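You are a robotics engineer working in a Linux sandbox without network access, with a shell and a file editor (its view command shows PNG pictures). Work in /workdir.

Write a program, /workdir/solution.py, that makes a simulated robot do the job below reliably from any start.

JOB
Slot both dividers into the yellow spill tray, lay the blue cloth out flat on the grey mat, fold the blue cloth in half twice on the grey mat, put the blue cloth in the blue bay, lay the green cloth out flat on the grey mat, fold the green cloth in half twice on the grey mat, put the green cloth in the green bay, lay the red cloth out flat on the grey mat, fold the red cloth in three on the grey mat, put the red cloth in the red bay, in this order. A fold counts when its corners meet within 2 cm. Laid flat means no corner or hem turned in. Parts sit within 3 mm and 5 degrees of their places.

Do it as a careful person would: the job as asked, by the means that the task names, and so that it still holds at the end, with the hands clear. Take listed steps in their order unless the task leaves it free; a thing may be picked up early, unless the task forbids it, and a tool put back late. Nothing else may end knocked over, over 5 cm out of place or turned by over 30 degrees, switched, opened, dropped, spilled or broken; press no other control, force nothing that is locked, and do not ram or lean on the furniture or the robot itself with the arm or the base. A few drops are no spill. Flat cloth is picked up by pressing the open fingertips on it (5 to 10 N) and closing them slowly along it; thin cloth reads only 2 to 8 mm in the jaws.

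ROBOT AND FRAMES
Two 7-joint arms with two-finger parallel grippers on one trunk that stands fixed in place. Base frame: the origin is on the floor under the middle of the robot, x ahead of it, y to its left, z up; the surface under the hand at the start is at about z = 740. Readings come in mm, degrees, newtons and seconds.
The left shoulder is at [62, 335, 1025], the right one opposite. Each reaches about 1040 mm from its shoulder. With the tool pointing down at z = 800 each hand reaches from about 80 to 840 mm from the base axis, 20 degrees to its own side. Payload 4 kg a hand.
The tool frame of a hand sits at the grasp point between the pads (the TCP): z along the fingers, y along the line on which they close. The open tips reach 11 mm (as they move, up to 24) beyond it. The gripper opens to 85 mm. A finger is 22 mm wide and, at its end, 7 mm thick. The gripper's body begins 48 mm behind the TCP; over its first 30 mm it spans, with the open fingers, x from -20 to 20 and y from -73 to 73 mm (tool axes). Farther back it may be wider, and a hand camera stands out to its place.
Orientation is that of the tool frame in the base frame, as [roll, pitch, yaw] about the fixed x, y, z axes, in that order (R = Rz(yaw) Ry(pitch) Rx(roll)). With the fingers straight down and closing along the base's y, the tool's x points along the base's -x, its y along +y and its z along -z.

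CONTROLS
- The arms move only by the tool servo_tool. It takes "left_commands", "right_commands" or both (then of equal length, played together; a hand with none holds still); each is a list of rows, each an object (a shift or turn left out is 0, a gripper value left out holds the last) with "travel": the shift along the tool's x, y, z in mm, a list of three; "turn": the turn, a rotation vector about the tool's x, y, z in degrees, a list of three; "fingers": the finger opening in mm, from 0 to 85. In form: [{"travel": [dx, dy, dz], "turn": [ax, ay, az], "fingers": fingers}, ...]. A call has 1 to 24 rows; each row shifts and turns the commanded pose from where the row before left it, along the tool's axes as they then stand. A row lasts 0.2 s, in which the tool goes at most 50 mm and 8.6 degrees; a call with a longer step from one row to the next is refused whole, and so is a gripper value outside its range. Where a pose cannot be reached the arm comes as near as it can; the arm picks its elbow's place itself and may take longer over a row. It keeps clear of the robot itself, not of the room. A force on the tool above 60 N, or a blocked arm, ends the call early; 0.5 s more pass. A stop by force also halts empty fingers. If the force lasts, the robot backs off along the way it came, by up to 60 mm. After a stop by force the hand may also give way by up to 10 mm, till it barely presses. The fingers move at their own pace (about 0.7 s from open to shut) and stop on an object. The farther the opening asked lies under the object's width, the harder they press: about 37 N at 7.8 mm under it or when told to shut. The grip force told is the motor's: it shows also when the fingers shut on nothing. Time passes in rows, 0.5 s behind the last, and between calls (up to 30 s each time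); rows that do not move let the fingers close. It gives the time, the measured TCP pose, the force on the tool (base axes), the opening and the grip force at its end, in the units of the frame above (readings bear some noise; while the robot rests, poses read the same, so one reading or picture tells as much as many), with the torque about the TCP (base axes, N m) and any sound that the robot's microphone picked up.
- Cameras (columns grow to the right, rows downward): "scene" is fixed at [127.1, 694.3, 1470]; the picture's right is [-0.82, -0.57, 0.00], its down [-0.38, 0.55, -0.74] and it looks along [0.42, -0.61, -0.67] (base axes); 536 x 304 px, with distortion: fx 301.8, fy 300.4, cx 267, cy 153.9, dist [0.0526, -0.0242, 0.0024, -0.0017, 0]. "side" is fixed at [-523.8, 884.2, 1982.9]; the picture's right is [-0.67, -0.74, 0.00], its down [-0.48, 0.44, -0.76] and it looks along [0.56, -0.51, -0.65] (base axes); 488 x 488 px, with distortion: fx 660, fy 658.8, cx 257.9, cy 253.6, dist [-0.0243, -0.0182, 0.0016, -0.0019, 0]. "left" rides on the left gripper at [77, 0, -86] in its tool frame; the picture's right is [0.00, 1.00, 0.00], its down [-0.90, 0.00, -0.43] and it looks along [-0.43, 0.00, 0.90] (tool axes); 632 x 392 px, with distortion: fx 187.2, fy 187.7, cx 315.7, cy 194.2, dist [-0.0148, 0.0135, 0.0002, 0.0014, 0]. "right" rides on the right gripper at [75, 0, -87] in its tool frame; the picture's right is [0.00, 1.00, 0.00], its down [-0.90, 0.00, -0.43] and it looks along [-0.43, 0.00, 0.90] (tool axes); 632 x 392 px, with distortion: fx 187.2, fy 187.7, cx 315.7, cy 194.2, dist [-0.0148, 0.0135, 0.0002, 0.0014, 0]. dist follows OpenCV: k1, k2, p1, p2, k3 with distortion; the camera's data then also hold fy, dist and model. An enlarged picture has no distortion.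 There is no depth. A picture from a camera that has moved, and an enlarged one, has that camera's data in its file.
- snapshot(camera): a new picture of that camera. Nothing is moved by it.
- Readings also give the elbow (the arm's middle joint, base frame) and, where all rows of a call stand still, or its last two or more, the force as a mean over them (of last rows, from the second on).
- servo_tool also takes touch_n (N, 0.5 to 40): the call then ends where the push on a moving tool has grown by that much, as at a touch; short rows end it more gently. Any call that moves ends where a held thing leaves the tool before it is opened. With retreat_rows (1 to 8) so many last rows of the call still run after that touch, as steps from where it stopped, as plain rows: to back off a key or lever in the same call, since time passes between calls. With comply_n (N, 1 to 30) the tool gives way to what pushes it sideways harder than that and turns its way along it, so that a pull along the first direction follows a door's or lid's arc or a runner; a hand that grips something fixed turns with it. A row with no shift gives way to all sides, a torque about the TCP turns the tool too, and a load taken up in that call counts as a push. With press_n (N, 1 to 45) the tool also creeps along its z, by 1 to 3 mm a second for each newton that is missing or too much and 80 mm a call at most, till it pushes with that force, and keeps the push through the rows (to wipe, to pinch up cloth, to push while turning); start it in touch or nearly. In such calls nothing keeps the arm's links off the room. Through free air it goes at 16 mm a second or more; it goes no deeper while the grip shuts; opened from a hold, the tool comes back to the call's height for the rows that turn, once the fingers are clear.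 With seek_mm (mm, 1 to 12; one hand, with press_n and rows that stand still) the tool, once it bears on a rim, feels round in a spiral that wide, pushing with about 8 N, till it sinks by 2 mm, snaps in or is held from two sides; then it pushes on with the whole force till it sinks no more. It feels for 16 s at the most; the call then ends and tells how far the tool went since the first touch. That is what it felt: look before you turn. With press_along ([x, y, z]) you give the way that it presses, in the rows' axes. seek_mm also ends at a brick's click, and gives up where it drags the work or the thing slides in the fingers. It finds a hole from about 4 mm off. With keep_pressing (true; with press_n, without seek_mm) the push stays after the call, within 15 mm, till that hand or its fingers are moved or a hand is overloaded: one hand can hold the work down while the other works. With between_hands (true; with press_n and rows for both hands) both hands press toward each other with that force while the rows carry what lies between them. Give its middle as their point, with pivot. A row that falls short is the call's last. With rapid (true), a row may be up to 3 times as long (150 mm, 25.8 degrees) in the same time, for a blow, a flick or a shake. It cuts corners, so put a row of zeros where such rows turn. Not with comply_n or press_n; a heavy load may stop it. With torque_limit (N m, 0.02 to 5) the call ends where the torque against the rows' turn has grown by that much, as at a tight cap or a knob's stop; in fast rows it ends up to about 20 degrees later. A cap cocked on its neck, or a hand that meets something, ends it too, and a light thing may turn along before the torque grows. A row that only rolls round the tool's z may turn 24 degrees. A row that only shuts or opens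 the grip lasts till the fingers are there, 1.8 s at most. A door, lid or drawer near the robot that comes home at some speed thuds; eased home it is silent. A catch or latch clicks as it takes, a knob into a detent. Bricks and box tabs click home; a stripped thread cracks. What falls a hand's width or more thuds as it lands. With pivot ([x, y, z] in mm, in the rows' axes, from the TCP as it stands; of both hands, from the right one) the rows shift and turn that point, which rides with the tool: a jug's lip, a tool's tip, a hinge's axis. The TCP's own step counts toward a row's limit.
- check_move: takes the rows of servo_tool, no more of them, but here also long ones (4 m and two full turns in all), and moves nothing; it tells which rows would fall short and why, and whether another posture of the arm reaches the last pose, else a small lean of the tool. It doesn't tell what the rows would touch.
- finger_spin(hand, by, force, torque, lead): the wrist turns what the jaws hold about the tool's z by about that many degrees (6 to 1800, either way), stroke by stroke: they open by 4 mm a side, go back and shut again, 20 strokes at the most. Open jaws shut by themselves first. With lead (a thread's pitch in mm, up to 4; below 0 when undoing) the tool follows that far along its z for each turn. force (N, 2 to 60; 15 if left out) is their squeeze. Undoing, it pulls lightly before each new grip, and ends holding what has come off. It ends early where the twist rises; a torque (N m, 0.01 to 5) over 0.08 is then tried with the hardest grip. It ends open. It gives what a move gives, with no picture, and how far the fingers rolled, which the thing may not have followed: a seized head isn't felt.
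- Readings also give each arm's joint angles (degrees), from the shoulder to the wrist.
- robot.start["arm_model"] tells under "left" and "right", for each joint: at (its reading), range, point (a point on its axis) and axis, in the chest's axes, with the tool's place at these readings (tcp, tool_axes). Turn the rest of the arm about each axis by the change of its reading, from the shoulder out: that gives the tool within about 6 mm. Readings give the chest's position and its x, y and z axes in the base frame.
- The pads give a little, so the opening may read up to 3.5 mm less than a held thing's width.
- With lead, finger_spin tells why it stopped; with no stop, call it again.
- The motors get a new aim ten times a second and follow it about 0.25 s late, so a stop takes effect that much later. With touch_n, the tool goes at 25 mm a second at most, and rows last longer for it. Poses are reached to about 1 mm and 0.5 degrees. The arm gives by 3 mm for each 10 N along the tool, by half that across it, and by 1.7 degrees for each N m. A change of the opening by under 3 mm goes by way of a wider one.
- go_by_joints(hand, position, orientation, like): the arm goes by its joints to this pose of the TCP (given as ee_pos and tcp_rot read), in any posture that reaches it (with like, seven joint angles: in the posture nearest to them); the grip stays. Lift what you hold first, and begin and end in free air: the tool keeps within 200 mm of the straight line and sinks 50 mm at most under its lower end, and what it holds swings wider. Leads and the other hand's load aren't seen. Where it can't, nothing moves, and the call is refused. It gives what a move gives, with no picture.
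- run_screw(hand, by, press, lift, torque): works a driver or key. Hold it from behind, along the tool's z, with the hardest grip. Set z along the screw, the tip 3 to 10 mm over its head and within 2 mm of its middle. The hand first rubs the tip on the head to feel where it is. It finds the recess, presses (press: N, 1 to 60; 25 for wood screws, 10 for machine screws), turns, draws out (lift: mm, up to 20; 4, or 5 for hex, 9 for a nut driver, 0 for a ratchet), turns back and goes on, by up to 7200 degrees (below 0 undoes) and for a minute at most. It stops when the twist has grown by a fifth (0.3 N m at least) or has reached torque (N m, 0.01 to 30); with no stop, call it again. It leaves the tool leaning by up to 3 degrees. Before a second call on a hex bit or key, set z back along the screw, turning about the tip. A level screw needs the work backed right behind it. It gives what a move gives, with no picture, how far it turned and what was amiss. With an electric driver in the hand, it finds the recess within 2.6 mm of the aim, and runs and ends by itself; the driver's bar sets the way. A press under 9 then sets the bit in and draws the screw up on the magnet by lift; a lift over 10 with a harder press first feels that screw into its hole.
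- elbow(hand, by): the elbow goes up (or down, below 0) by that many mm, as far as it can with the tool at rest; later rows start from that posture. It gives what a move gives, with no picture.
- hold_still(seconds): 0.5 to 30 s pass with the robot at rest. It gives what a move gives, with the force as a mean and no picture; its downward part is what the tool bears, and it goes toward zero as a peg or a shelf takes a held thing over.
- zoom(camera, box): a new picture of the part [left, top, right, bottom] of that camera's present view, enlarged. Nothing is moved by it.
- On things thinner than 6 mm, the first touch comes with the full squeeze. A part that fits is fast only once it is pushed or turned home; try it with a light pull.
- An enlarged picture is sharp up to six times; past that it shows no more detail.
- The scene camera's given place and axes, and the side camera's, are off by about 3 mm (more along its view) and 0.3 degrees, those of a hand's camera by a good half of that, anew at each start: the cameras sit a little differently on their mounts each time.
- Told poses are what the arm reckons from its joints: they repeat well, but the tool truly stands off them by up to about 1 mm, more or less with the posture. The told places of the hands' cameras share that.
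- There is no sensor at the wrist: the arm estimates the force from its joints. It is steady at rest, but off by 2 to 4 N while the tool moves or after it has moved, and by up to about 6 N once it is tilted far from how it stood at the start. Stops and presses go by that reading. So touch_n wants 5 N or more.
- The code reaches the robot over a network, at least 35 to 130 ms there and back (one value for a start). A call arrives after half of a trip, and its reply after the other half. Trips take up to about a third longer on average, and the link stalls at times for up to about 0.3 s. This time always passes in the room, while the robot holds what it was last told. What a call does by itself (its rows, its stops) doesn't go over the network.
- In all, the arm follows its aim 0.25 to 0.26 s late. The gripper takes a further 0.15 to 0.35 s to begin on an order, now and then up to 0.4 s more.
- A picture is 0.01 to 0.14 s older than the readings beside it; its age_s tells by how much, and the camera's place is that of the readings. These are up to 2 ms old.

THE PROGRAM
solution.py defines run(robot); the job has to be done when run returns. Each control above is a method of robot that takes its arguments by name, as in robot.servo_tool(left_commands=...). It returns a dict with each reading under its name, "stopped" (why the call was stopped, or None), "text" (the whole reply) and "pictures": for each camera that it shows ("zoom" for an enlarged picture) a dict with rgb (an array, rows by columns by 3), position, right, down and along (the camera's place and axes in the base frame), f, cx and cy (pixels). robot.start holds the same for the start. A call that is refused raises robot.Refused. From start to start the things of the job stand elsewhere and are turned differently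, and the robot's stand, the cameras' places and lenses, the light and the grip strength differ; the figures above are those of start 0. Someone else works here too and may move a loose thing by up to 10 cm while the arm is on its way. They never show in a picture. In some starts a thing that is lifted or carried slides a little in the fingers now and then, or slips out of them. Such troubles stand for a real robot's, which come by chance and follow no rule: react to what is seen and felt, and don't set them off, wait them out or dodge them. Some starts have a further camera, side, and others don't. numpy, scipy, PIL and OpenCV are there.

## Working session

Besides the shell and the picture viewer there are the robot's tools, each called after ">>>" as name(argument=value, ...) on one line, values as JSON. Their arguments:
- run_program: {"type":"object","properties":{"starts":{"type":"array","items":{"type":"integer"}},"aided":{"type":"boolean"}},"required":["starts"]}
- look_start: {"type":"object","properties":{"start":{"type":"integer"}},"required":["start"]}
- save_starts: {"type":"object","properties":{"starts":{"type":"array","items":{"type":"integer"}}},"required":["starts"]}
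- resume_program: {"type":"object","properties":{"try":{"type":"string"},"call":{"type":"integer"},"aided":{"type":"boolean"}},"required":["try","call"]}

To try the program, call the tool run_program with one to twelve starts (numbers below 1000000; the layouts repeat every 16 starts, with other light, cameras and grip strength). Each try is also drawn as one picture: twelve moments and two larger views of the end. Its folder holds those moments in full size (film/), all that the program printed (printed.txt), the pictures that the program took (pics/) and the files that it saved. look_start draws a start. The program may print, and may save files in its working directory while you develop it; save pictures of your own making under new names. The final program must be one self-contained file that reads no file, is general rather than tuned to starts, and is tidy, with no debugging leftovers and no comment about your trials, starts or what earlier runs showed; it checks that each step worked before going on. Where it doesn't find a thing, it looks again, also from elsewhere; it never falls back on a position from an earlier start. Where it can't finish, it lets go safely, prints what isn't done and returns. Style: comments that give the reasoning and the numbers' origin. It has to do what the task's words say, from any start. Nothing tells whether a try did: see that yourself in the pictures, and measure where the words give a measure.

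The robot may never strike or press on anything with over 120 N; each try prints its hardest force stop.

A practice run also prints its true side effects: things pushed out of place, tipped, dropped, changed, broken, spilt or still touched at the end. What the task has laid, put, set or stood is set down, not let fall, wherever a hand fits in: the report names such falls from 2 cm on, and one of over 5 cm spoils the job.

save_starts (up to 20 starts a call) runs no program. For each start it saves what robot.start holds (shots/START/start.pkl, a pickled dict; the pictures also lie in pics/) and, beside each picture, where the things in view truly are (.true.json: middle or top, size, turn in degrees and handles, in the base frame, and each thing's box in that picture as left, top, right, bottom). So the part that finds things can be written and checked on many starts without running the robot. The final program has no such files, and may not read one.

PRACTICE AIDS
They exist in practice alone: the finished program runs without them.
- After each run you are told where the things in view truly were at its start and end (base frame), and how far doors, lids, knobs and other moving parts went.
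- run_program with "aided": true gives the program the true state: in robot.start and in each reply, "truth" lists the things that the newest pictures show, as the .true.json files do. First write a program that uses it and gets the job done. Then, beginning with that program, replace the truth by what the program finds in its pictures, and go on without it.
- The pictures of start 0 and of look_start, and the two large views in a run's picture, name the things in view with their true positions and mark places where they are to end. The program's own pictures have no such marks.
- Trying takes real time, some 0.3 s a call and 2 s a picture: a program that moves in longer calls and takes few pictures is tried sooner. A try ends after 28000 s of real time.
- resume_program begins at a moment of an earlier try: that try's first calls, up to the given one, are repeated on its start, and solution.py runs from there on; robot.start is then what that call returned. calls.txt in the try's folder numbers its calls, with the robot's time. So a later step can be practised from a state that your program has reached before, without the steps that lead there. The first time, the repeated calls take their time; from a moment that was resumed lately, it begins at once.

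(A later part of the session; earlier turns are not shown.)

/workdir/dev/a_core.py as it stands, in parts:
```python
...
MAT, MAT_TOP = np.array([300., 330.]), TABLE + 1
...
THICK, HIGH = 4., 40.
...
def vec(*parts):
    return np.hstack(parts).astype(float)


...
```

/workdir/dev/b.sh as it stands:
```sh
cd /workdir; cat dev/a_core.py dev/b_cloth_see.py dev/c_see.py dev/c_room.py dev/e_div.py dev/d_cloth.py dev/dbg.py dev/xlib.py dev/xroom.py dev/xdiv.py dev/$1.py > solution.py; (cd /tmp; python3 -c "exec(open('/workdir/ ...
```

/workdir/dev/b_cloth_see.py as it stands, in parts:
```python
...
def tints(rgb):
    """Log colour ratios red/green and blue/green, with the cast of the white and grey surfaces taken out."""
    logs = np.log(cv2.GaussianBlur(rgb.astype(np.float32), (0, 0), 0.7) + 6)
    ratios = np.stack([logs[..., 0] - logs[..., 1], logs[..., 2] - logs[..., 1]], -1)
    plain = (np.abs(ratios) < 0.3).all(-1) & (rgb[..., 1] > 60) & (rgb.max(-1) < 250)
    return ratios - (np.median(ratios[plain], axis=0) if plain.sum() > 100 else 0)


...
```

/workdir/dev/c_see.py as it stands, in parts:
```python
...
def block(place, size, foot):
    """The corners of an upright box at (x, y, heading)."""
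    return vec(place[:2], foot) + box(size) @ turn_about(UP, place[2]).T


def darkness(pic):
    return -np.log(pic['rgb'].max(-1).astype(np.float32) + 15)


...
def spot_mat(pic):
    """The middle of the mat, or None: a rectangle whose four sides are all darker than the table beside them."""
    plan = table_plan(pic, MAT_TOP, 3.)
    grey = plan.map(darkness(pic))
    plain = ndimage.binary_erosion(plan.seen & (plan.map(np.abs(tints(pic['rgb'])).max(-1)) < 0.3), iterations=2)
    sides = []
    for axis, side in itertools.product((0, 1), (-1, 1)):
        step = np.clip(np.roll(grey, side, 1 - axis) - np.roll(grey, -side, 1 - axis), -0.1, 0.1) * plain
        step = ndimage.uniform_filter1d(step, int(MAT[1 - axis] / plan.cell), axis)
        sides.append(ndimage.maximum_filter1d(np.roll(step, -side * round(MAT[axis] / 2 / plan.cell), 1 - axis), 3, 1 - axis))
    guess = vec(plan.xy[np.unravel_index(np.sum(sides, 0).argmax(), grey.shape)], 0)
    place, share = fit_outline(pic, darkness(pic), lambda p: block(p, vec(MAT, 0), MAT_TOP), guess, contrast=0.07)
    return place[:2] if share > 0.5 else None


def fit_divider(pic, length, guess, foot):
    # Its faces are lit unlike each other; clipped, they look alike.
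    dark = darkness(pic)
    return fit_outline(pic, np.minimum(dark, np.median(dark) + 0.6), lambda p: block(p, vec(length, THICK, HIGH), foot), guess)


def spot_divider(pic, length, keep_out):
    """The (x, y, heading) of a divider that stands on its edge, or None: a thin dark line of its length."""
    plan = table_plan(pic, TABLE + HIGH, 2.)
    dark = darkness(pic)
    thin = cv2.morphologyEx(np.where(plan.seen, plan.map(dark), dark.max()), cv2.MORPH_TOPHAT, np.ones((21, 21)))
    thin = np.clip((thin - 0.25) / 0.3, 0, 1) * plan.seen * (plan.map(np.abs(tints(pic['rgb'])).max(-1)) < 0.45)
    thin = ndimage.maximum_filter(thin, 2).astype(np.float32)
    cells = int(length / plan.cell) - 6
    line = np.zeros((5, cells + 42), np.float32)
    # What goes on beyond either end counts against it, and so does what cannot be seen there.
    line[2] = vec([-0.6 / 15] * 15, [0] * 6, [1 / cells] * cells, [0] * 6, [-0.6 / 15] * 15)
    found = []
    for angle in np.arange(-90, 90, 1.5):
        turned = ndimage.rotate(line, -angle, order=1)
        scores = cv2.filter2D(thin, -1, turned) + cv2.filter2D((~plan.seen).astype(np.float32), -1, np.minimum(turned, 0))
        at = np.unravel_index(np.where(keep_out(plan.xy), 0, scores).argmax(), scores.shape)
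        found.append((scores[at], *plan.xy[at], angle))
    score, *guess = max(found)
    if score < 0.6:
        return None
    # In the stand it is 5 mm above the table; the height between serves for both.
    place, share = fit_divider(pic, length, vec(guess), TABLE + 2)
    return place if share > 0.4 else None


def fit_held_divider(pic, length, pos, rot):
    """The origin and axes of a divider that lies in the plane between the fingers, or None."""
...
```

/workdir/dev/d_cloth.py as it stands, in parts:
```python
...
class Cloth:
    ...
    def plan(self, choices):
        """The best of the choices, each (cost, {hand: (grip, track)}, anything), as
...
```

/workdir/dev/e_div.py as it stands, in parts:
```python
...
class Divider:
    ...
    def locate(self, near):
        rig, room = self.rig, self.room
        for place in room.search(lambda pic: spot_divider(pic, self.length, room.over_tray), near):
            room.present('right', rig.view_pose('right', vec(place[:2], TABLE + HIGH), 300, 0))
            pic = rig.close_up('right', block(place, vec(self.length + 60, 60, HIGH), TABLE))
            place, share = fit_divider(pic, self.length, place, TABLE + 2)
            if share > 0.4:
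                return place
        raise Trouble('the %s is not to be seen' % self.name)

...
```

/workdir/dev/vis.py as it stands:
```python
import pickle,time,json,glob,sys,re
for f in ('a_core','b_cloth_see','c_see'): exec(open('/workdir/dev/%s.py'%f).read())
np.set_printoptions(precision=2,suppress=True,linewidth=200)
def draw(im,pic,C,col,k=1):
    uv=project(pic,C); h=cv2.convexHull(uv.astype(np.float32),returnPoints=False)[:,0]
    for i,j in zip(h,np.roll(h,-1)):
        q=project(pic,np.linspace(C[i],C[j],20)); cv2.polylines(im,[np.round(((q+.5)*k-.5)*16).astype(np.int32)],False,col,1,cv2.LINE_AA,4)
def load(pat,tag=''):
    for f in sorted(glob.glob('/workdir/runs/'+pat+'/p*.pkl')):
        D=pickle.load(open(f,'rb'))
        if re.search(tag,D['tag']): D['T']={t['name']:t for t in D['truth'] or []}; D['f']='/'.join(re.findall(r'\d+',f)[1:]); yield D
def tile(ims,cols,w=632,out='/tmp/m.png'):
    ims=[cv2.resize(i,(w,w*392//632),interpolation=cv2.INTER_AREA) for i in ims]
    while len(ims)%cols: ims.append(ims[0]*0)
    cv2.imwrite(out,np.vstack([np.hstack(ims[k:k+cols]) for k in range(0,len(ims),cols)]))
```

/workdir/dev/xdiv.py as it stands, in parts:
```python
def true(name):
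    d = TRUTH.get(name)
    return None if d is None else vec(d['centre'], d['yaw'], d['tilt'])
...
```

```bash
cd /workdir; ls runs | tail -20; ls runs/031_start9 runs/031_start20; cat runs/031_start9/log.txt | head -40; cat runs/031_start20/log.txt | head -40; nproc; free -g
```

```text
029_start5
029_start9
030_start0
030_start1
030_start13
030_start2
030_start5
030_start9
031_start0
031_start19
031_start20
031_start22
031_start23
031_start24
031_start26
031_start27
031_start28
031_start30
031_start31
031_start9
runs/031_start20:
calls.txt
film
film.png
log.txt
p004.pkl
p006.pkl
p008.pkl
p010.pkl
p012.pkl
p014.pkl
p016.pkl
p018.pkl
p020.pkl
p022.pkl
p024.pkl
p026.pkl
p028.pkl
p030.pkl
p032.pkl
p034.pkl
pics
printed.txt
solution.py

runs/031_start9:
calls.txt
film
film.png
log.txt
p004.pkl
p006.pkl
p008.pkl
p010.pkl
p012.pkl
p014.pkl
p016.pkl
p018.pkl
p020.pkl
p022.pkl
p024.pkl
p026.pkl
p028.pkl
p030.pkl
pics
printed.txt
solution.py
   0 /workdir/runs/031_start9
   0 OP survey
  12 #1 t=8.1 {'hand': 'left'} L p=[419.9 339.6 959.9] F=[ 1.5 -1.8  1.1] gap=85.0 q=[ -3  13  -2 109   0  58   2] 
  19 #2 t=15.4 {'hand': 'right'} R p=[ 419.8 -379.5  960.1] F=[ 0.8 -1.5  0.3] gap=85.0 q=[ -6  13   3 108  -1  59   9] 
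  21 #3 t=16.8  L p=[420.3 340.4 960.4] F=[ 1.8 -1.1 -0.2] gap=85.0 q=[ -3  13  -2 109   0  58   2] R p=[ 422.  -250.  1101.1] F=[ 0.  -2.1 -0.7] gap=85.0 q=[  9   8  -4  88   1  84 -13] 
  22 #4 snapshot right survey
  25 #5 t=20.0  L p=[420.3 340.3 960.4] F=[ 1.6 -0.1  1.7] gap=85.0 q=[ -3  13  -2 109   0  59   1] R p=[ 457.  -206.6 1046.5] F=[ 1.4  0.6 -1.1] gap=85.0 q=[  19   15    3   89   -1   76 -106] 
  26 #6 zoom right survey
  31 #7 t=25.4  L p=[420.2 340.3 960.3] F=[ 0.  -0.7  1.3] gap=85.0 q=[ -3  13  -2 109   1  58   1] R p=[ 451.2 -277.3 1046.2] F=[1.  0.7 2.1] gap=85.0 q=[-10  14 -22  92   5  75  78] 
  32 #8 zoom right survey
  32 DIV tray err [-0.7  0.1 -0. ]
  35 #9 t=28.6  L p=[ 427.7   67.8 1100.3] F=[ 1.2  1.2 -1.5] gap=85.0 q=[ 27  19 -12  73   4  87 -39] R p=[ 419.2 -379.7  959.9] F=[ 1.4 -0.7  1.5] gap=85.0 q=[-10  13  -3 109   1  58   7] 
  37 #10 snapshot left survey
  38 #11 t=30.0  L p=[ 396.7  110.1 1049.5] F=[ 1.1  0.  -1.2] gap=85.0 q=[ 23  14 -12  90   2  76 -36] R p=[ 420.5 -380.3  960. ] F=[ 0.4 -1.6  2.4] gap=85.0 q=[-11  13  -3 108   1  58   8] 
  39 #12 zoom left survey
  40 #13 t=31.5  L p=[ 395.6  228.9 1099.2] F=[ 0.1 -1.3 -0.6] gap=85.0 q=[ 11   5  -6  91   0  84 -17] R p=[ 420.2 -379.9  960. ] F=[ 2.5 -1.7  1.6] gap=85.0 q=[-11  13  -3 108   1  58   7] 
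  42 #14 snapshot left survey
  44 #15 t=33.6  L p=[ 396.3  109.7 1050.2] F=[ 1.8 -1.2 -1.1] gap=85.0 q=[ 24  14 -12  90   3  77 -36] R p=[ 420.2 -379.8  960. ] F=[ 0.8 -1.5  1.9] gap=85.0 q=[-11  13  -3 108   1  58   7] 
  45 #16 zoom left survey
  47 #17 t=36.1  L p=[ 574.2  227.6 1098.7] F=[0.  0.3 0.6] gap=85.0 q=[  8  30  -6  57   3  93 -13] R p=[ 420.3 -379.9  959.9] F=[ 2.  -0.3 -0.3] gap=85.0 q=[-10  14  -3 108   1  59   7] 
  48 #18 snapshot left survey
  51 #19 t=38.5  L p=[ 396.2  108.8 1050.3] F=[ 1.5 -1.8 -0.3] gap=85.0 q=[ 24  14 -12  90   3  76 -36] R p=[ 419.2 -379.3  960.1] F=[ 0.5 -1.1  2. ] gap=85.0 q=[-11  13  -3 109   1  58   7] 
  52 #20 zoom left survey
  54 #21 t=41.2  L p=[420.8 339.  960.5] F=[ 2.3 -0.4 -1.1] gap=85.0 q=[ -2  13   0 109   0  58   2] R p=[ 392.8 -250.4 1101. ] F=[2.7 0.5 1.9] gap=85.0 q=[  3   4 -11  92   1  83 -14] 
  55 #22 snapshot right survey
  58 #23 t=43.9  L p=[ 392.4  104.3 1050.1] F=[ 2.1 -2.4  0.9] gap=85.0 q=[ 25  14 -12  90   3  76 -37] R p=[ 419.5 -379.3  960.5] F=[ 1.4 -0.6  0.7] gap=85.0 q=[-10  13  -2 108   1  58   8] 
  60 #24 zoom left survey
  62 #25 t=46.6  L p=[420.1 337.3 960.4] F=[ 2.2  0.  -1.3] gap=85.0 q=[ -2  13   0 109   0  58   1] R p=[ 574.2 -250.8 1100.4] F=[ 2.3 -1.4  1.9] gap=85.0 q=[  6  30  -5  57   2  93 -10] 
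  63 #26 snapshot right survey
  66 #27 t=50.0  L p=[ 715.3  237.8 1090.9] F=[ 1.7 -2.  -0.4] gap=85.0 q=[  8  50   0  22   0 101  -8] R p=[ 419.7 -381.1  961.7] F=[ 1.4  0.2 -0.3] gap=85.0 q=[-10  13  -2 108   1  59   7] 
  67 #28 snapshot left survey
  70 #29 t=53.6  L p=[420.7 339.8 959.4] F=[ 0.3 -0.4  0. ] gap=85.0 q=[ -2  13   0 109   0  58   2] R p=[ 713.3 -253.4 1092.1] F=[ 2.  -0.1  1.2] gap=85.0 q=[  6  49  -4  23   3 100  -7] 
  71 #30 snapshot right survey
  71 DIV TROUBLE the mat is not to be seen
   0 /workdir/runs/031_start20
   0 OP survey
  12 #1 t=8.7 {'hand': 'left'} L p=[420.1 339.7 959.5] F=[ 1.3 -0.7  0.2] gap=85.2 q=[ -3  13  -1 109   0  58   1] 
  22 #2 t=16.2 {'hand': 'right'} R p=[ 420.3 -379.9  960.6] F=[ 0.8  3.4 -0.4] gap=85.2 q=[ -7  13   2 108   0  58   8] 
  24 #3 t=17.6  L p=[419.5 340.1 960. ] F=[ 2.3 -2.  -0.1] gap=85.2 q=[ -3  13  -1 109   0  58   2] R p=[ 423.  -250.  1100.9] F=[-0.7 -0.4  0. ] gap=85.2 q=[  8   8  -5  88   1  84 -13] 
  25 #4 snapshot right survey
  29 #5 t=20.8  L p=[419.6 340.2 960.3] F=[ 0.  -1.5  0.3] gap=85.2 q=[ -3  13  -1 109   0  58   2] R p=[ 430.5 -203.3 1045.8] F=[-1.4  0.8  0.8] gap=85.2 q=[  21   12    2   93   -1   75 -108] 
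  30 #6 zoom right survey
  37 #7 t=26.2  L p=[419.6 340.1 960.4] F=[ 1.8 -1.   0.8] gap=85.2 q=[ -3  13  -1 109   0  58   2] R p=[ 406.  -277.5 1045.6] F=[-0.7  2.   0.8] gap=85.2 q=[ -3   7 -13  99   2  74  80] 
  38 #8 zoom right survey
  39 DIV tray err [-0.2 -0.4  0.2]
  42 #9 t=29.5  L p=[ 380.9   66.3 1097.9] F=[ 1.3 -0.7  1.9] gap=85.2 q=[ 29  15 -15  80   4  86 -43] R p=[ 419.4 -381.3  959.7] F=[-0.5  2.5  1.3] gap=85.2 q=[ -6  13   3 108  -1  58   9] 
  44 #10 snapshot left survey
  45 #11 t=30.7  L p=[ 343.3  111.  1050.4] F=[ 2.2 -3.6  1.2] gap=85.2 q=[ 25   8 -14  97   2  75 -40] R p=[ 420.2 -379.6  960.6] F=[-0.7  2.   1.4] gap=85.2 q=[ -6  13   3 108  -1  58   9] 
  46 #12 zoom left survey
  47 DIV mat err [-0.5  0.5] {'blue': array([-84.9,  67.3]), 'green': array([85. , 67.9]), 'red': array([  0. , -83.3])}
  47 OP locate long divider
  49 #13 t=33.9  L p=[422.3 447.9 960.4] F=[-0.2 -2.7  0.1] gap=85.2 q=[-12  15   8 106  -2  59  20] R p=[ 619.7 -164.1 1094.5] F=[0.3 0.4 1.7] gap=85.2 q=[ 16  32  -1  54   1  86 -17] 
  51 #14 snapshot right locate long divider
  63 #15 t=39.1  L p=[419.8 452.  959.9] F=[ 1.7 -3.5  1. ] gap=85.2 q=[-13  15   8 106  -2  59  21] R p=[ 707.6 -162.2  991.8] F=[0.9 0.8 1.8] gap=85.2 q=[ 14  59   0  19   0 102 -14] 
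  64 #16 zoom right locate long divider
  66 #17 t=40.9  L p=[419.5 451.2 959.8] F=[ 1.2 -3.3  0.4] gap=85.2 q=[-13  15   8 106  -2  59  22] R p=[ 573.  -250.2 1100.8] F=[1.1 1.1 0.6] gap=85.2 q=[  7  29  -4  58   2  93 -10] 
  67 #18 snapshot right locate long divider
  74 #19 t=45.6  L p=[419.5 450.1 959.3] F=[-0.3 -0.7  1.4] gap=85.2 q=[-12  15   8 106  -2  59  21] R p=[ 706.6 -163.   991.7] F=[-1.   0.8 -0.5] gap=85.2 q=[ 14  59  -2  20   2 101 -15] 
  75 #20 zoom right locate long divider
  77 #21 t=47.1  L p=[420.1 450.2 960. ] F=[ 1.9 -1.9  0.3] gap=85.2 q=[-13  15   8 106  -3  59  22] R p=[ 714.  -257.3 1094.4] F=[-2.1  1.1 -1.3] gap=85.2 q=[  6  49  -2  23   2 100  -7] 
  78 #22 snapshot right locate long divider
  85 #23 t=51.9  L p=[420.5 450.4 959.9] F=[ 0.3 -2.   1. ] gap=85.2 q=[-13  15   8 106  -2  59  21] R p=[ 393.  -249.7 1101.9] F=[ 1.3  2.  -1. ] gap=85.2 q=[  8   4  -6  92   0  84 -14] 
  86 #24 snapshot right locate long divider
  94 #25 t=56.8  L p=[ 574.5  228.7 1099.6] F=[1.2 0.8 0.7] gap=85.2 q=[ 12  30   2  56  -1  94 -11] R p=[ 419.6 -269.   959.1] F=[ 0.   0.4 -1.5] gap=85.2 q=[  6  14  -4 108   1  59 -11] 
  95 #26 snapshot left locate long divider
 103 #27 t=62.6  L p=[421.1 450.4 958.6] F=[ 1.3 -3.   0.4] gap=85.2 q=[-13  15   7 106  -2  59  21] R p=[660.5 -75.7 985.8] F=[-0.9  0.9 -0.8] gap=85.2 q=[ 21  45  -4  50   3  77 -25] 
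 104 #28 zoom right locate long divider
 107 #29 t=66.1  L p=[ 714.1  237.6 1093.4] F=[ 0.6 -2.9  0.2] gap=85.2 q=[  9  49   5  22  -4 101  -6] R p=[ 421.4 -268.8  957.7] F=[-0.4  0.7 -0.8] gap=85.2 q=[  6  14  -4 108   1  58 -10] 
 108 #30 snapshot left locate long divider
 117 #31 t=72.7  L p=[419.7 448.3 959.2] F=[ 0.9 -2.6 -0.7] gap=85.2 q=[-12  15   8 106  -2  59  21] R p=[ 681.  -170.4  985.4] F=[ 0.4  0.9 -1.7] gap=85.2 q=[ 13  43  -3  55   2  74 -16] 
 118 #32 zoom right locate long divider
 121 #33 t=75.4  L p=[ 395.   229.6 1099.5] F=[ 2.3 -2.7  0.6] gap=85.2 q=[ 12   5  -5  91   0  83 -17] R p=[ 421.9 -269.6  959.7] F=[-0.6 -0.4  0.1] gap=85.2 q=[  6  14  -4 108   1  58 -10] 
 122 #34 snapshot left locate long divider
 125 DIV TROUBLE the long divider is not to be seen
2
               total        used        free      shared  buff/cache   available
Mem:               3           0           3           0           0           3
Swap:              0           0           0
```

```bash
cd /workdir; RAW=1 python3 dev/show.py 2 632 runs/031_start9/p010.pkl runs/031_start9/p012.pkl runs/031_start20/p014.pkl runs/031_start20/p016.pkl runs/031_start20/p028.pkl runs/031_start20/p032.pkl
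```

```text
(no output)
```

View /tmp/m.png

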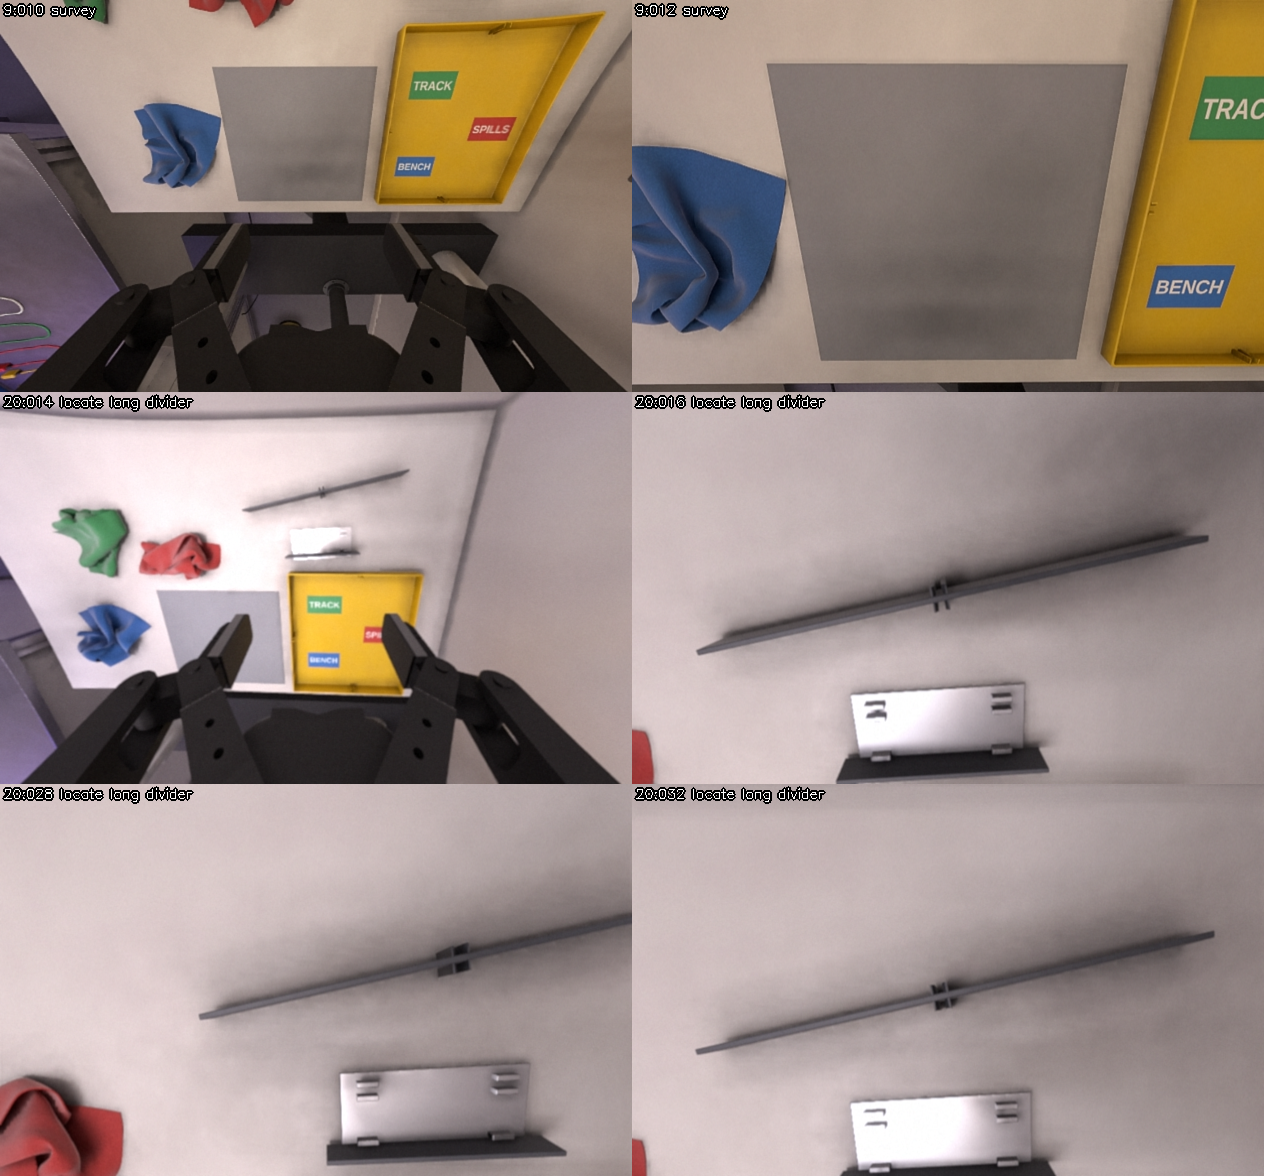

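```bash
cd /workdir; cat > /tmp/t.py <<'E'
exec(open('/workdir/dev/vis.py').read())
_f=fit_outline
def fit_outline(pic,image,solid,guess,*a,**k):
    r=_f(pic,image,solid,guess,*a,**k); print('  fit',guess,r); return r
for n in (12,16):
    D=pickle.load(open('/workdir/runs/031_start9/p%03d.pkl'%n,'rb')); print([t['top'] for t in D['truth'] if t['name']=='grey mat']); print(spot_mat(D['pic']))
    t=tints(D['pic']['rgb']); print(t[200,300],t[30,300],t[200,130],D['pic']['rgb'][200,300],D['pic']['rgb'][30,300])
D=pickle.load(open('/workdir/runs/031_start20/p014.pkl','rb')); p=D['pic']; p=dict(p,rgb=p['rgb'][:202])
g=spot_divider(p,338,lambda xy: xy[...,0]<600); print([ (t['centre'],t['yaw']) for t in D['truth'] if t['name']=='long divider'])
for n in (16,20,32):
    D=pickle.load(open('/workdir/runs/031_start20/p%03d.pkl'%n,'rb')); fit_divider(D['pic'],338,g,742)
    d=darkness(D['pic']); print(np.median(d), np.percentile(d,[1,10,90,99,99.9]))
E
python3 /tmp/t.py
```

```text
[[425.0, 110.0, 741.0]]
  fit [425. 110.   0.] (array([427.05, 111.07,  -0.03]), np.float64(0.5))
None
[-0.01  0.  ] [ 0.02 -0.05] [-0.45  0.45] [122 110 103] [199 176 158]
[[425.0, 110.0, 741.0]]
  fit [425. 110.   0.] (array([427.06, 107.94,  -0.02]), np.float64(0.5))
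None
[-0.02  0.  ] [ 0.02 -0.04] [-0.44  0.45] [126 116 109] [213 188 169]
  fit [ 750. -162.  -78.] (array([ 749.92, -162.43,  -78.07]), np.float64(0.8764044943820225))
[([751.0, -164.0, 760.0], -78.0)]
  fit [ 749.92 -162.43  -78.07] (array([ 750.77, -162.62,  -78.03]), np.float64(0.3387096774193548))
-5.214936 [-5.59 -5.43 -4.84 -3.95 -3.69]
  fit [ 749.92 -162.43  -78.07] (array([ 751.49, -165.55,  -78.11]), np.float64(0.3548387096774194))
-5.187386 [-5.59 -5.41 -4.82 -3.93 -3.66]
  fit [ 749.92 -162.43  -78.07] (array([ 750.65, -162.52,  -78.16]), np.float64(0.3870967741935484))
-5.2574954 [-5.6  -5.44 -5.   -4.3  -3.87]
```

```bash
cd /workdir; cat > /tmp/t.py <<'E'
exec(open('/workdir/dev/vis.py').read())
for n in range(16):
    T={}
    for f in glob.glob('/workdir/shots/%d/pics/*.true.json'%n):
        for t in json.load(open(f))['things']: T[t['name']]=t
    print(n,{k:v for k,v in T['grey mat'].items() if k not in('name','box')}, T['spill tray'].get('size'), T['long divider'].get('size'), T['short divider'].get('size'))
ims=[]
D=pickle.load(open('/workdir/runs/031_start9/p012.pkl','rb')); p=D['pic']; im=cv2.resize(p['rgb'][...,::-1].copy(),None,fx=2,fy=2); draw(im,p,block(vec(427.05,111.07,0),vec(MAT,0),741),(0,0,255),2); ims.append(im)
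D=pickle.load(open('/workdir/runs/031_start20/p016.pkl','rb')); p=D['pic']; im=cv2.resize(p['rgb'][...,::-1].copy(),None,fx=2,fy=2); draw(im,p,block(vec(750.77, -162.62,  -78.03),vec(338,4,40),742),(0,0,255),2); ims.append(im)
cv2.imwrite('/tmp/m.png',np.vstack([ims[0][80:760],ims[1][240:560]]))
E
python3 /tmp/t.py
```

```text
0 {'top': [425.0, 60.0, 741.0], 'size': [330.0, 300.0], 'yaw': -90.0} [312.0, 350.0, 34.0] [340.0, 16.0, 40.0] [164.0, 4.0, 40.0]
1 {'top': [475.0, 10.0, 741.0], 'size': [330.0, 300.0], 'yaw': -90.0} [312.0, 350.0, 34.0] [340.0, 16.0, 40.0] [164.0, 4.0, 40.0]
2 {'top': [475.0, -40.0, 741.0], 'size': [330.0, 300.0], 'yaw': -90.0} [312.0, 350.0, 34.0] [340.0, 16.0, 40.0] [164.0, 4.0, 40.0]
3 {'top': [475.0, 10.0, 741.0], 'size': [330.0, 300.0], 'yaw': -90.0} [312.0, 350.0, 34.0] [340.0, 16.0, 40.0] [164.0, 4.0, 40.0]
4 {'top': [375.0, 110.0, 741.0], 'size': [330.0, 300.0], 'yaw': -90.0} [312.0, 350.0, 34.0] [340.0, 16.0, 40.0] [164.0, 4.0, 40.0]
5 {'top': [475.0, 10.0, 741.0], 'size': [330.0, 300.0], 'yaw': -90.0} [312.0, 350.0, 34.0] [340.0, 16.0, 40.0] [164.0, 4.0, 40.0]
6 {'top': [425.0, 60.0, 741.0], 'size': [330.0, 300.0], 'yaw': -90.0} [312.0, 350.0, 34.0] [340.0, 16.0, 40.0] [164.0, 4.0, 40.0]
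7 {'top': [475.0, 60.0, 741.0], 'size': [330.0, 300.0], 'yaw': -90.0} [312.0, 350.0, 34.0] [340.0, 16.0, 40.0] [164.0, 4.0, 40.0]
8 {'top': [475.0, 10.0, 741.0], 'size': [330.0, 300.0], 'yaw': -90.0} [312.0, 350.0, 34.0] [340.0, 16.0, 40.0] [164.0, 4.0, 40.0]
9 {'top': [425.0, 110.0, 741.0], 'size': [330.0, 300.0], 'yaw': -90.0} [312.0, 350.0, 34.0] [340.0, 16.0, 40.0] [164.0, 4.0, 40.0]
10 {'top': [425.0, 10.0, 741.0], 'size': [330.0, 300.0], 'yaw': -90.0} [312.0, 350.0, 34.0] [340.0, 16.0, 40.0] [164.0, 4.0, 40.0]
11 {'top': [425.0, -40.0, 741.0], 'size': [330.0, 300.0], 'yaw': -90.0} [312.0, 350.0, 34.0] [340.0, 16.0, 40.0] [164.0, 4.0, 40.0]
12 {'top': [475.0, 10.0, 741.0], 'size': [330.0, 300.0], 'yaw': -90.0} [312.0, 350.0, 34.0] [340.0, 16.0, 40.0] [164.0, 4.0, 40.0]
13 {'top': [425.0, 10.0, 741.0], 'size': [330.0, 300.0], 'yaw': -90.0} [312.0, 350.0, 34.0] [340.0, 16.0, 40.0] [164.0, 4.0, 40.0]
14 {'top': [425.0, 60.0, 741.0], 'size': [330.0, 300.0], 'yaw': -90.0} [312.0, 350.0, 34.0] [340.0, 16.0, 40.0] [164.0, 4.0, 40.0]
15 {'top': [425.0, 10.0, 741.0], 'size': [330.0, 300.0], 'yaw': -90.0} [312.0, 350.0, 34.0] [340.0, 16.0, 40.0] [164.0, 4.0, 40.0]
```

View /tmp/m.png

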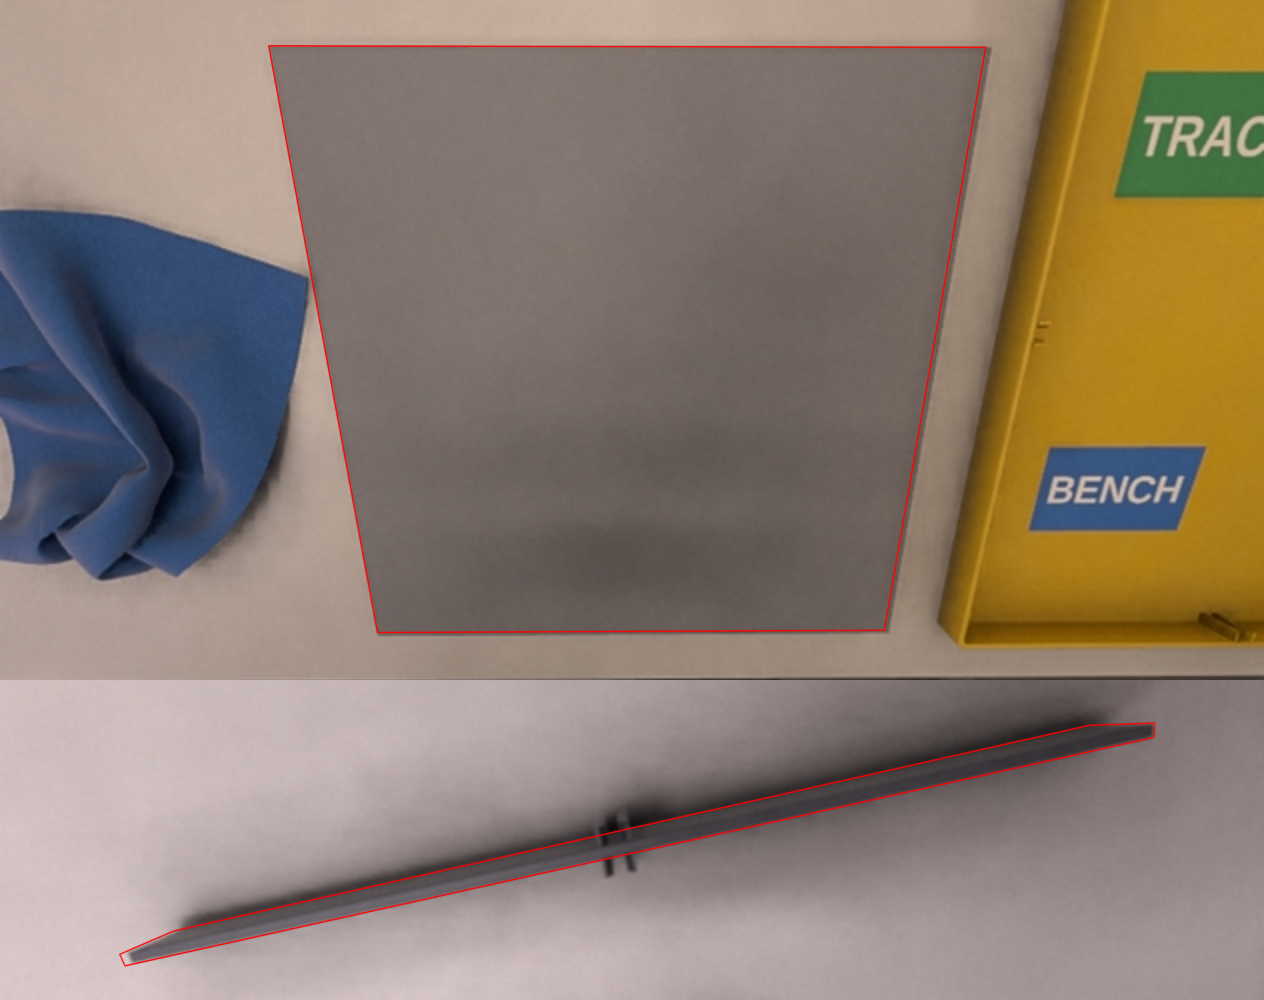

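```bash
cd /workdir; python3 - <<'E'
s=open('dev/c_see.py').read()
s=s.replace("""    guess = vec(plan.xy[np.unravel_index(np.sum(sides, 0).argmax(), grey.shape)], 0)
    place, share = fit_outline(pic, darkness(pic), lambda p: block(p, vec(MAT, 0), MAT_TOP), guess, contrast=0.07)
    return place[:2] if share > 0.5 else None""","""    guess = vec(plan.xy[np.unravel_index(np.sum(sides, 0).argmax(), grey.shape)], 0, 0)
    place, share = fit_outline(pic, darkness(pic), lambda p: block(p, vec(MAT, 0), MAT_TOP + p[3]), guess, contrast=0.07)
    return place[:2] if share > 0.45 and abs(place[3]) < 15 else None""")
s=s.replace("""    dark = darkness(pic)
    return fit_outline(pic, np.minimum(dark, np.median(dark) + 0.6), lambda p: block(p, vec(length, THICK, HIGH), foot), guess)""","""    dark = darkness(pic)
    return fit_outline(pic, np.minimum(dark, np.median(dark) + 0.8), lambda p: block(p, vec(length, THICK, HIGH), foot), guess, contrast=0.12)""")
s=s.replace("return place if share > 0.4 else None\n\n\ndef fit_held","return place if share > 0.3 else None\n\n\ndef fit_held")
open('dev/c_see.py','w').write(s)
s=open('dev/e_div.py').read()
s=s.replace("""            if share > 0.4:
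                return place""","""            if share > 0.3:
                return place""")
open('dev/e_div.py','w').write(s)
E
cat > /tmp/t.py <<'E'
exec(open('/workdir/dev/vis.py').read())
_f=fit_outline; L=[0]
def fit_outline(pic,image,solid,guess,*a,**k):
    r=_f(pic,image,solid,guess,*a,**k); L[0]=r; return r
for D in load('03[01]_*','survey'):
    p=D['pic']
    if p['f']>250 and abs(p['position'][1]-D['reply']['left_ee_pos'][1])<30:
        r=spot_mat(p); print(D['f'],'mat',None if r is None else r-D['T']['grey mat']['top'][:2],L[0][0][3].round(1),round(L[0][1],2))
for D in load('03[01]_*','locate'):
    p=D['pic']
    if p['f']>250:
        nm=D['tag'][7:]; t=D['T'][nm]; g=vec(t['centre'][:2],t['yaw'])+[2,-2,.5]
        r,s=fit_divider(p,338 if 'long' in nm else 163,g,742); print(D['f'],nm[0],r-g+[2,-2,.5],round(s,2),end=' | ')
E
python3 /tmp/t.py
```

```text
0/012 mat [ 4.89 -0.88] -1.0 1.0
1/012 mat [1.53 3.42] 3.5 1.0
13/023 mat [-0.3  -1.48] -1.0 1.0
2/012 mat [ 0.56 -1.83] 2.3 1.0
5/012 mat [0.5  2.26] 1.2 1.0
0/012 mat [ 4.52 -1.07] -0.8 1.0
19/012 mat [ 3.58 -2.86] -0.3 1.0
20/012 mat [-0.55  0.52] 0.4 1.0
22/012 mat [1.9  1.62] 1.2 1.0
23/012 mat [ 1.83 -1.35] 3.2 1.0
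23/016 mat [ 2.06 -1.24] 3.1 1.0
24/012 mat [-0.32  3.61] 1.4 1.0
26/012 mat [2.18 0.34] 1.8 1.0
27/013 mat [-0.67 -1.33] -1.6 1.0
28/012 mat [2.06 0.82] 0.1 1.0
30/012 mat [2.49 1.14] 1.5 1.0
31/012 mat [-1.39  0.57] 2.0 1.0
9/012 mat [ 1.26 -0.3 ] 3.4 1.0
9/016 mat [ 1.19 -0.67] 3.5 1.0
9/020 mat [ 1.31 -0.34] 3.2 1.0
9/024 mat [ 1.02 -0.64] 3.5 1.0
0/016 l [ 2.21 -1.06  0.91] 0.66 | 1/016 l [ 1.18  0.4  -0.02] 0.57 | 13/027 l [ 1.72 -2.3  -0.01] 0.86 | 2/016 l [ 0.35 -2.99  0.09] 0.65 | 2/026 l [ 0.38 -2.57  0.03] 0.66 | 2/036 l [ 0.87 -2.82  0.24] 0.65 | 2/046 l [ 1.12 -0.81  0.36] 0.65 | 2/070 s [ 0.82 -1.98  0.29] 0.97 | 5/016 l [ 2.65 -1.08 -0.12] 0.91 | 5/041 s [ 2.94 -0.07  0.12] 0.92 | 0/016 l [ 3.52 -0.66  0.67] 0.4 | 0/041 s [-0.64 -0.97 -0.05] 0.88 | 19/016 l [ 1.65  2.38 -0.1 ] 0.61 | 19/040 s [-0.38  1.42 -0.39] 0.66 | 20/016 l [ 0.38 -1.4  -0.1 ] 0.52 | 20/020 l [ 0.67 -1.58 -0.05] 0.52 | 20/028 l [ 0.68 -0.12  0.04] 0.43 | 20/032 l [ 0.57 -1.57 -0.02] 0.5 | 22/016 l [ 3.86  1.38 -0.94] 0.47 | 22/040 s [ 0.75  0.37 -0.24] 0.69 | 23/020 l [ 1.64  0.57 -0.27] 0.93 | 23/046 s [ 1.66  1.45 -0.06] 0.91 | 24/016 l [ 0.2  -1.07  0.19] 0.9 | 24/041 s [-0.37  0.65  0.03] 0.86 | 26/016 l [-0.04 -2.33 -0.1 ] 0.51 | 26/040 s [ 0.55 -1.13 -0.25] 0.86 | 27/017 l [ 1.16 -4.68 -0.34] 0.51 | 27/041 s [ 1.4  -1.55  0.27] 1.0 | 28/016 l [ 0.17 -2.71 -0.41] 0.87 | 28/042 s [ 0.11 -0.44 -0.24] 0.95 | 30/016 l [ 2.94 -3.05 -0.34] 0.86 | 30/041 s [ 2.82 -1.03 -0.3 ] 0.9 | 31/016 l [ 2.8  -0.18 -0.17] 0.63 | 31/041 s [ 1.07  1.41 -0.14] 0.76 | 
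```

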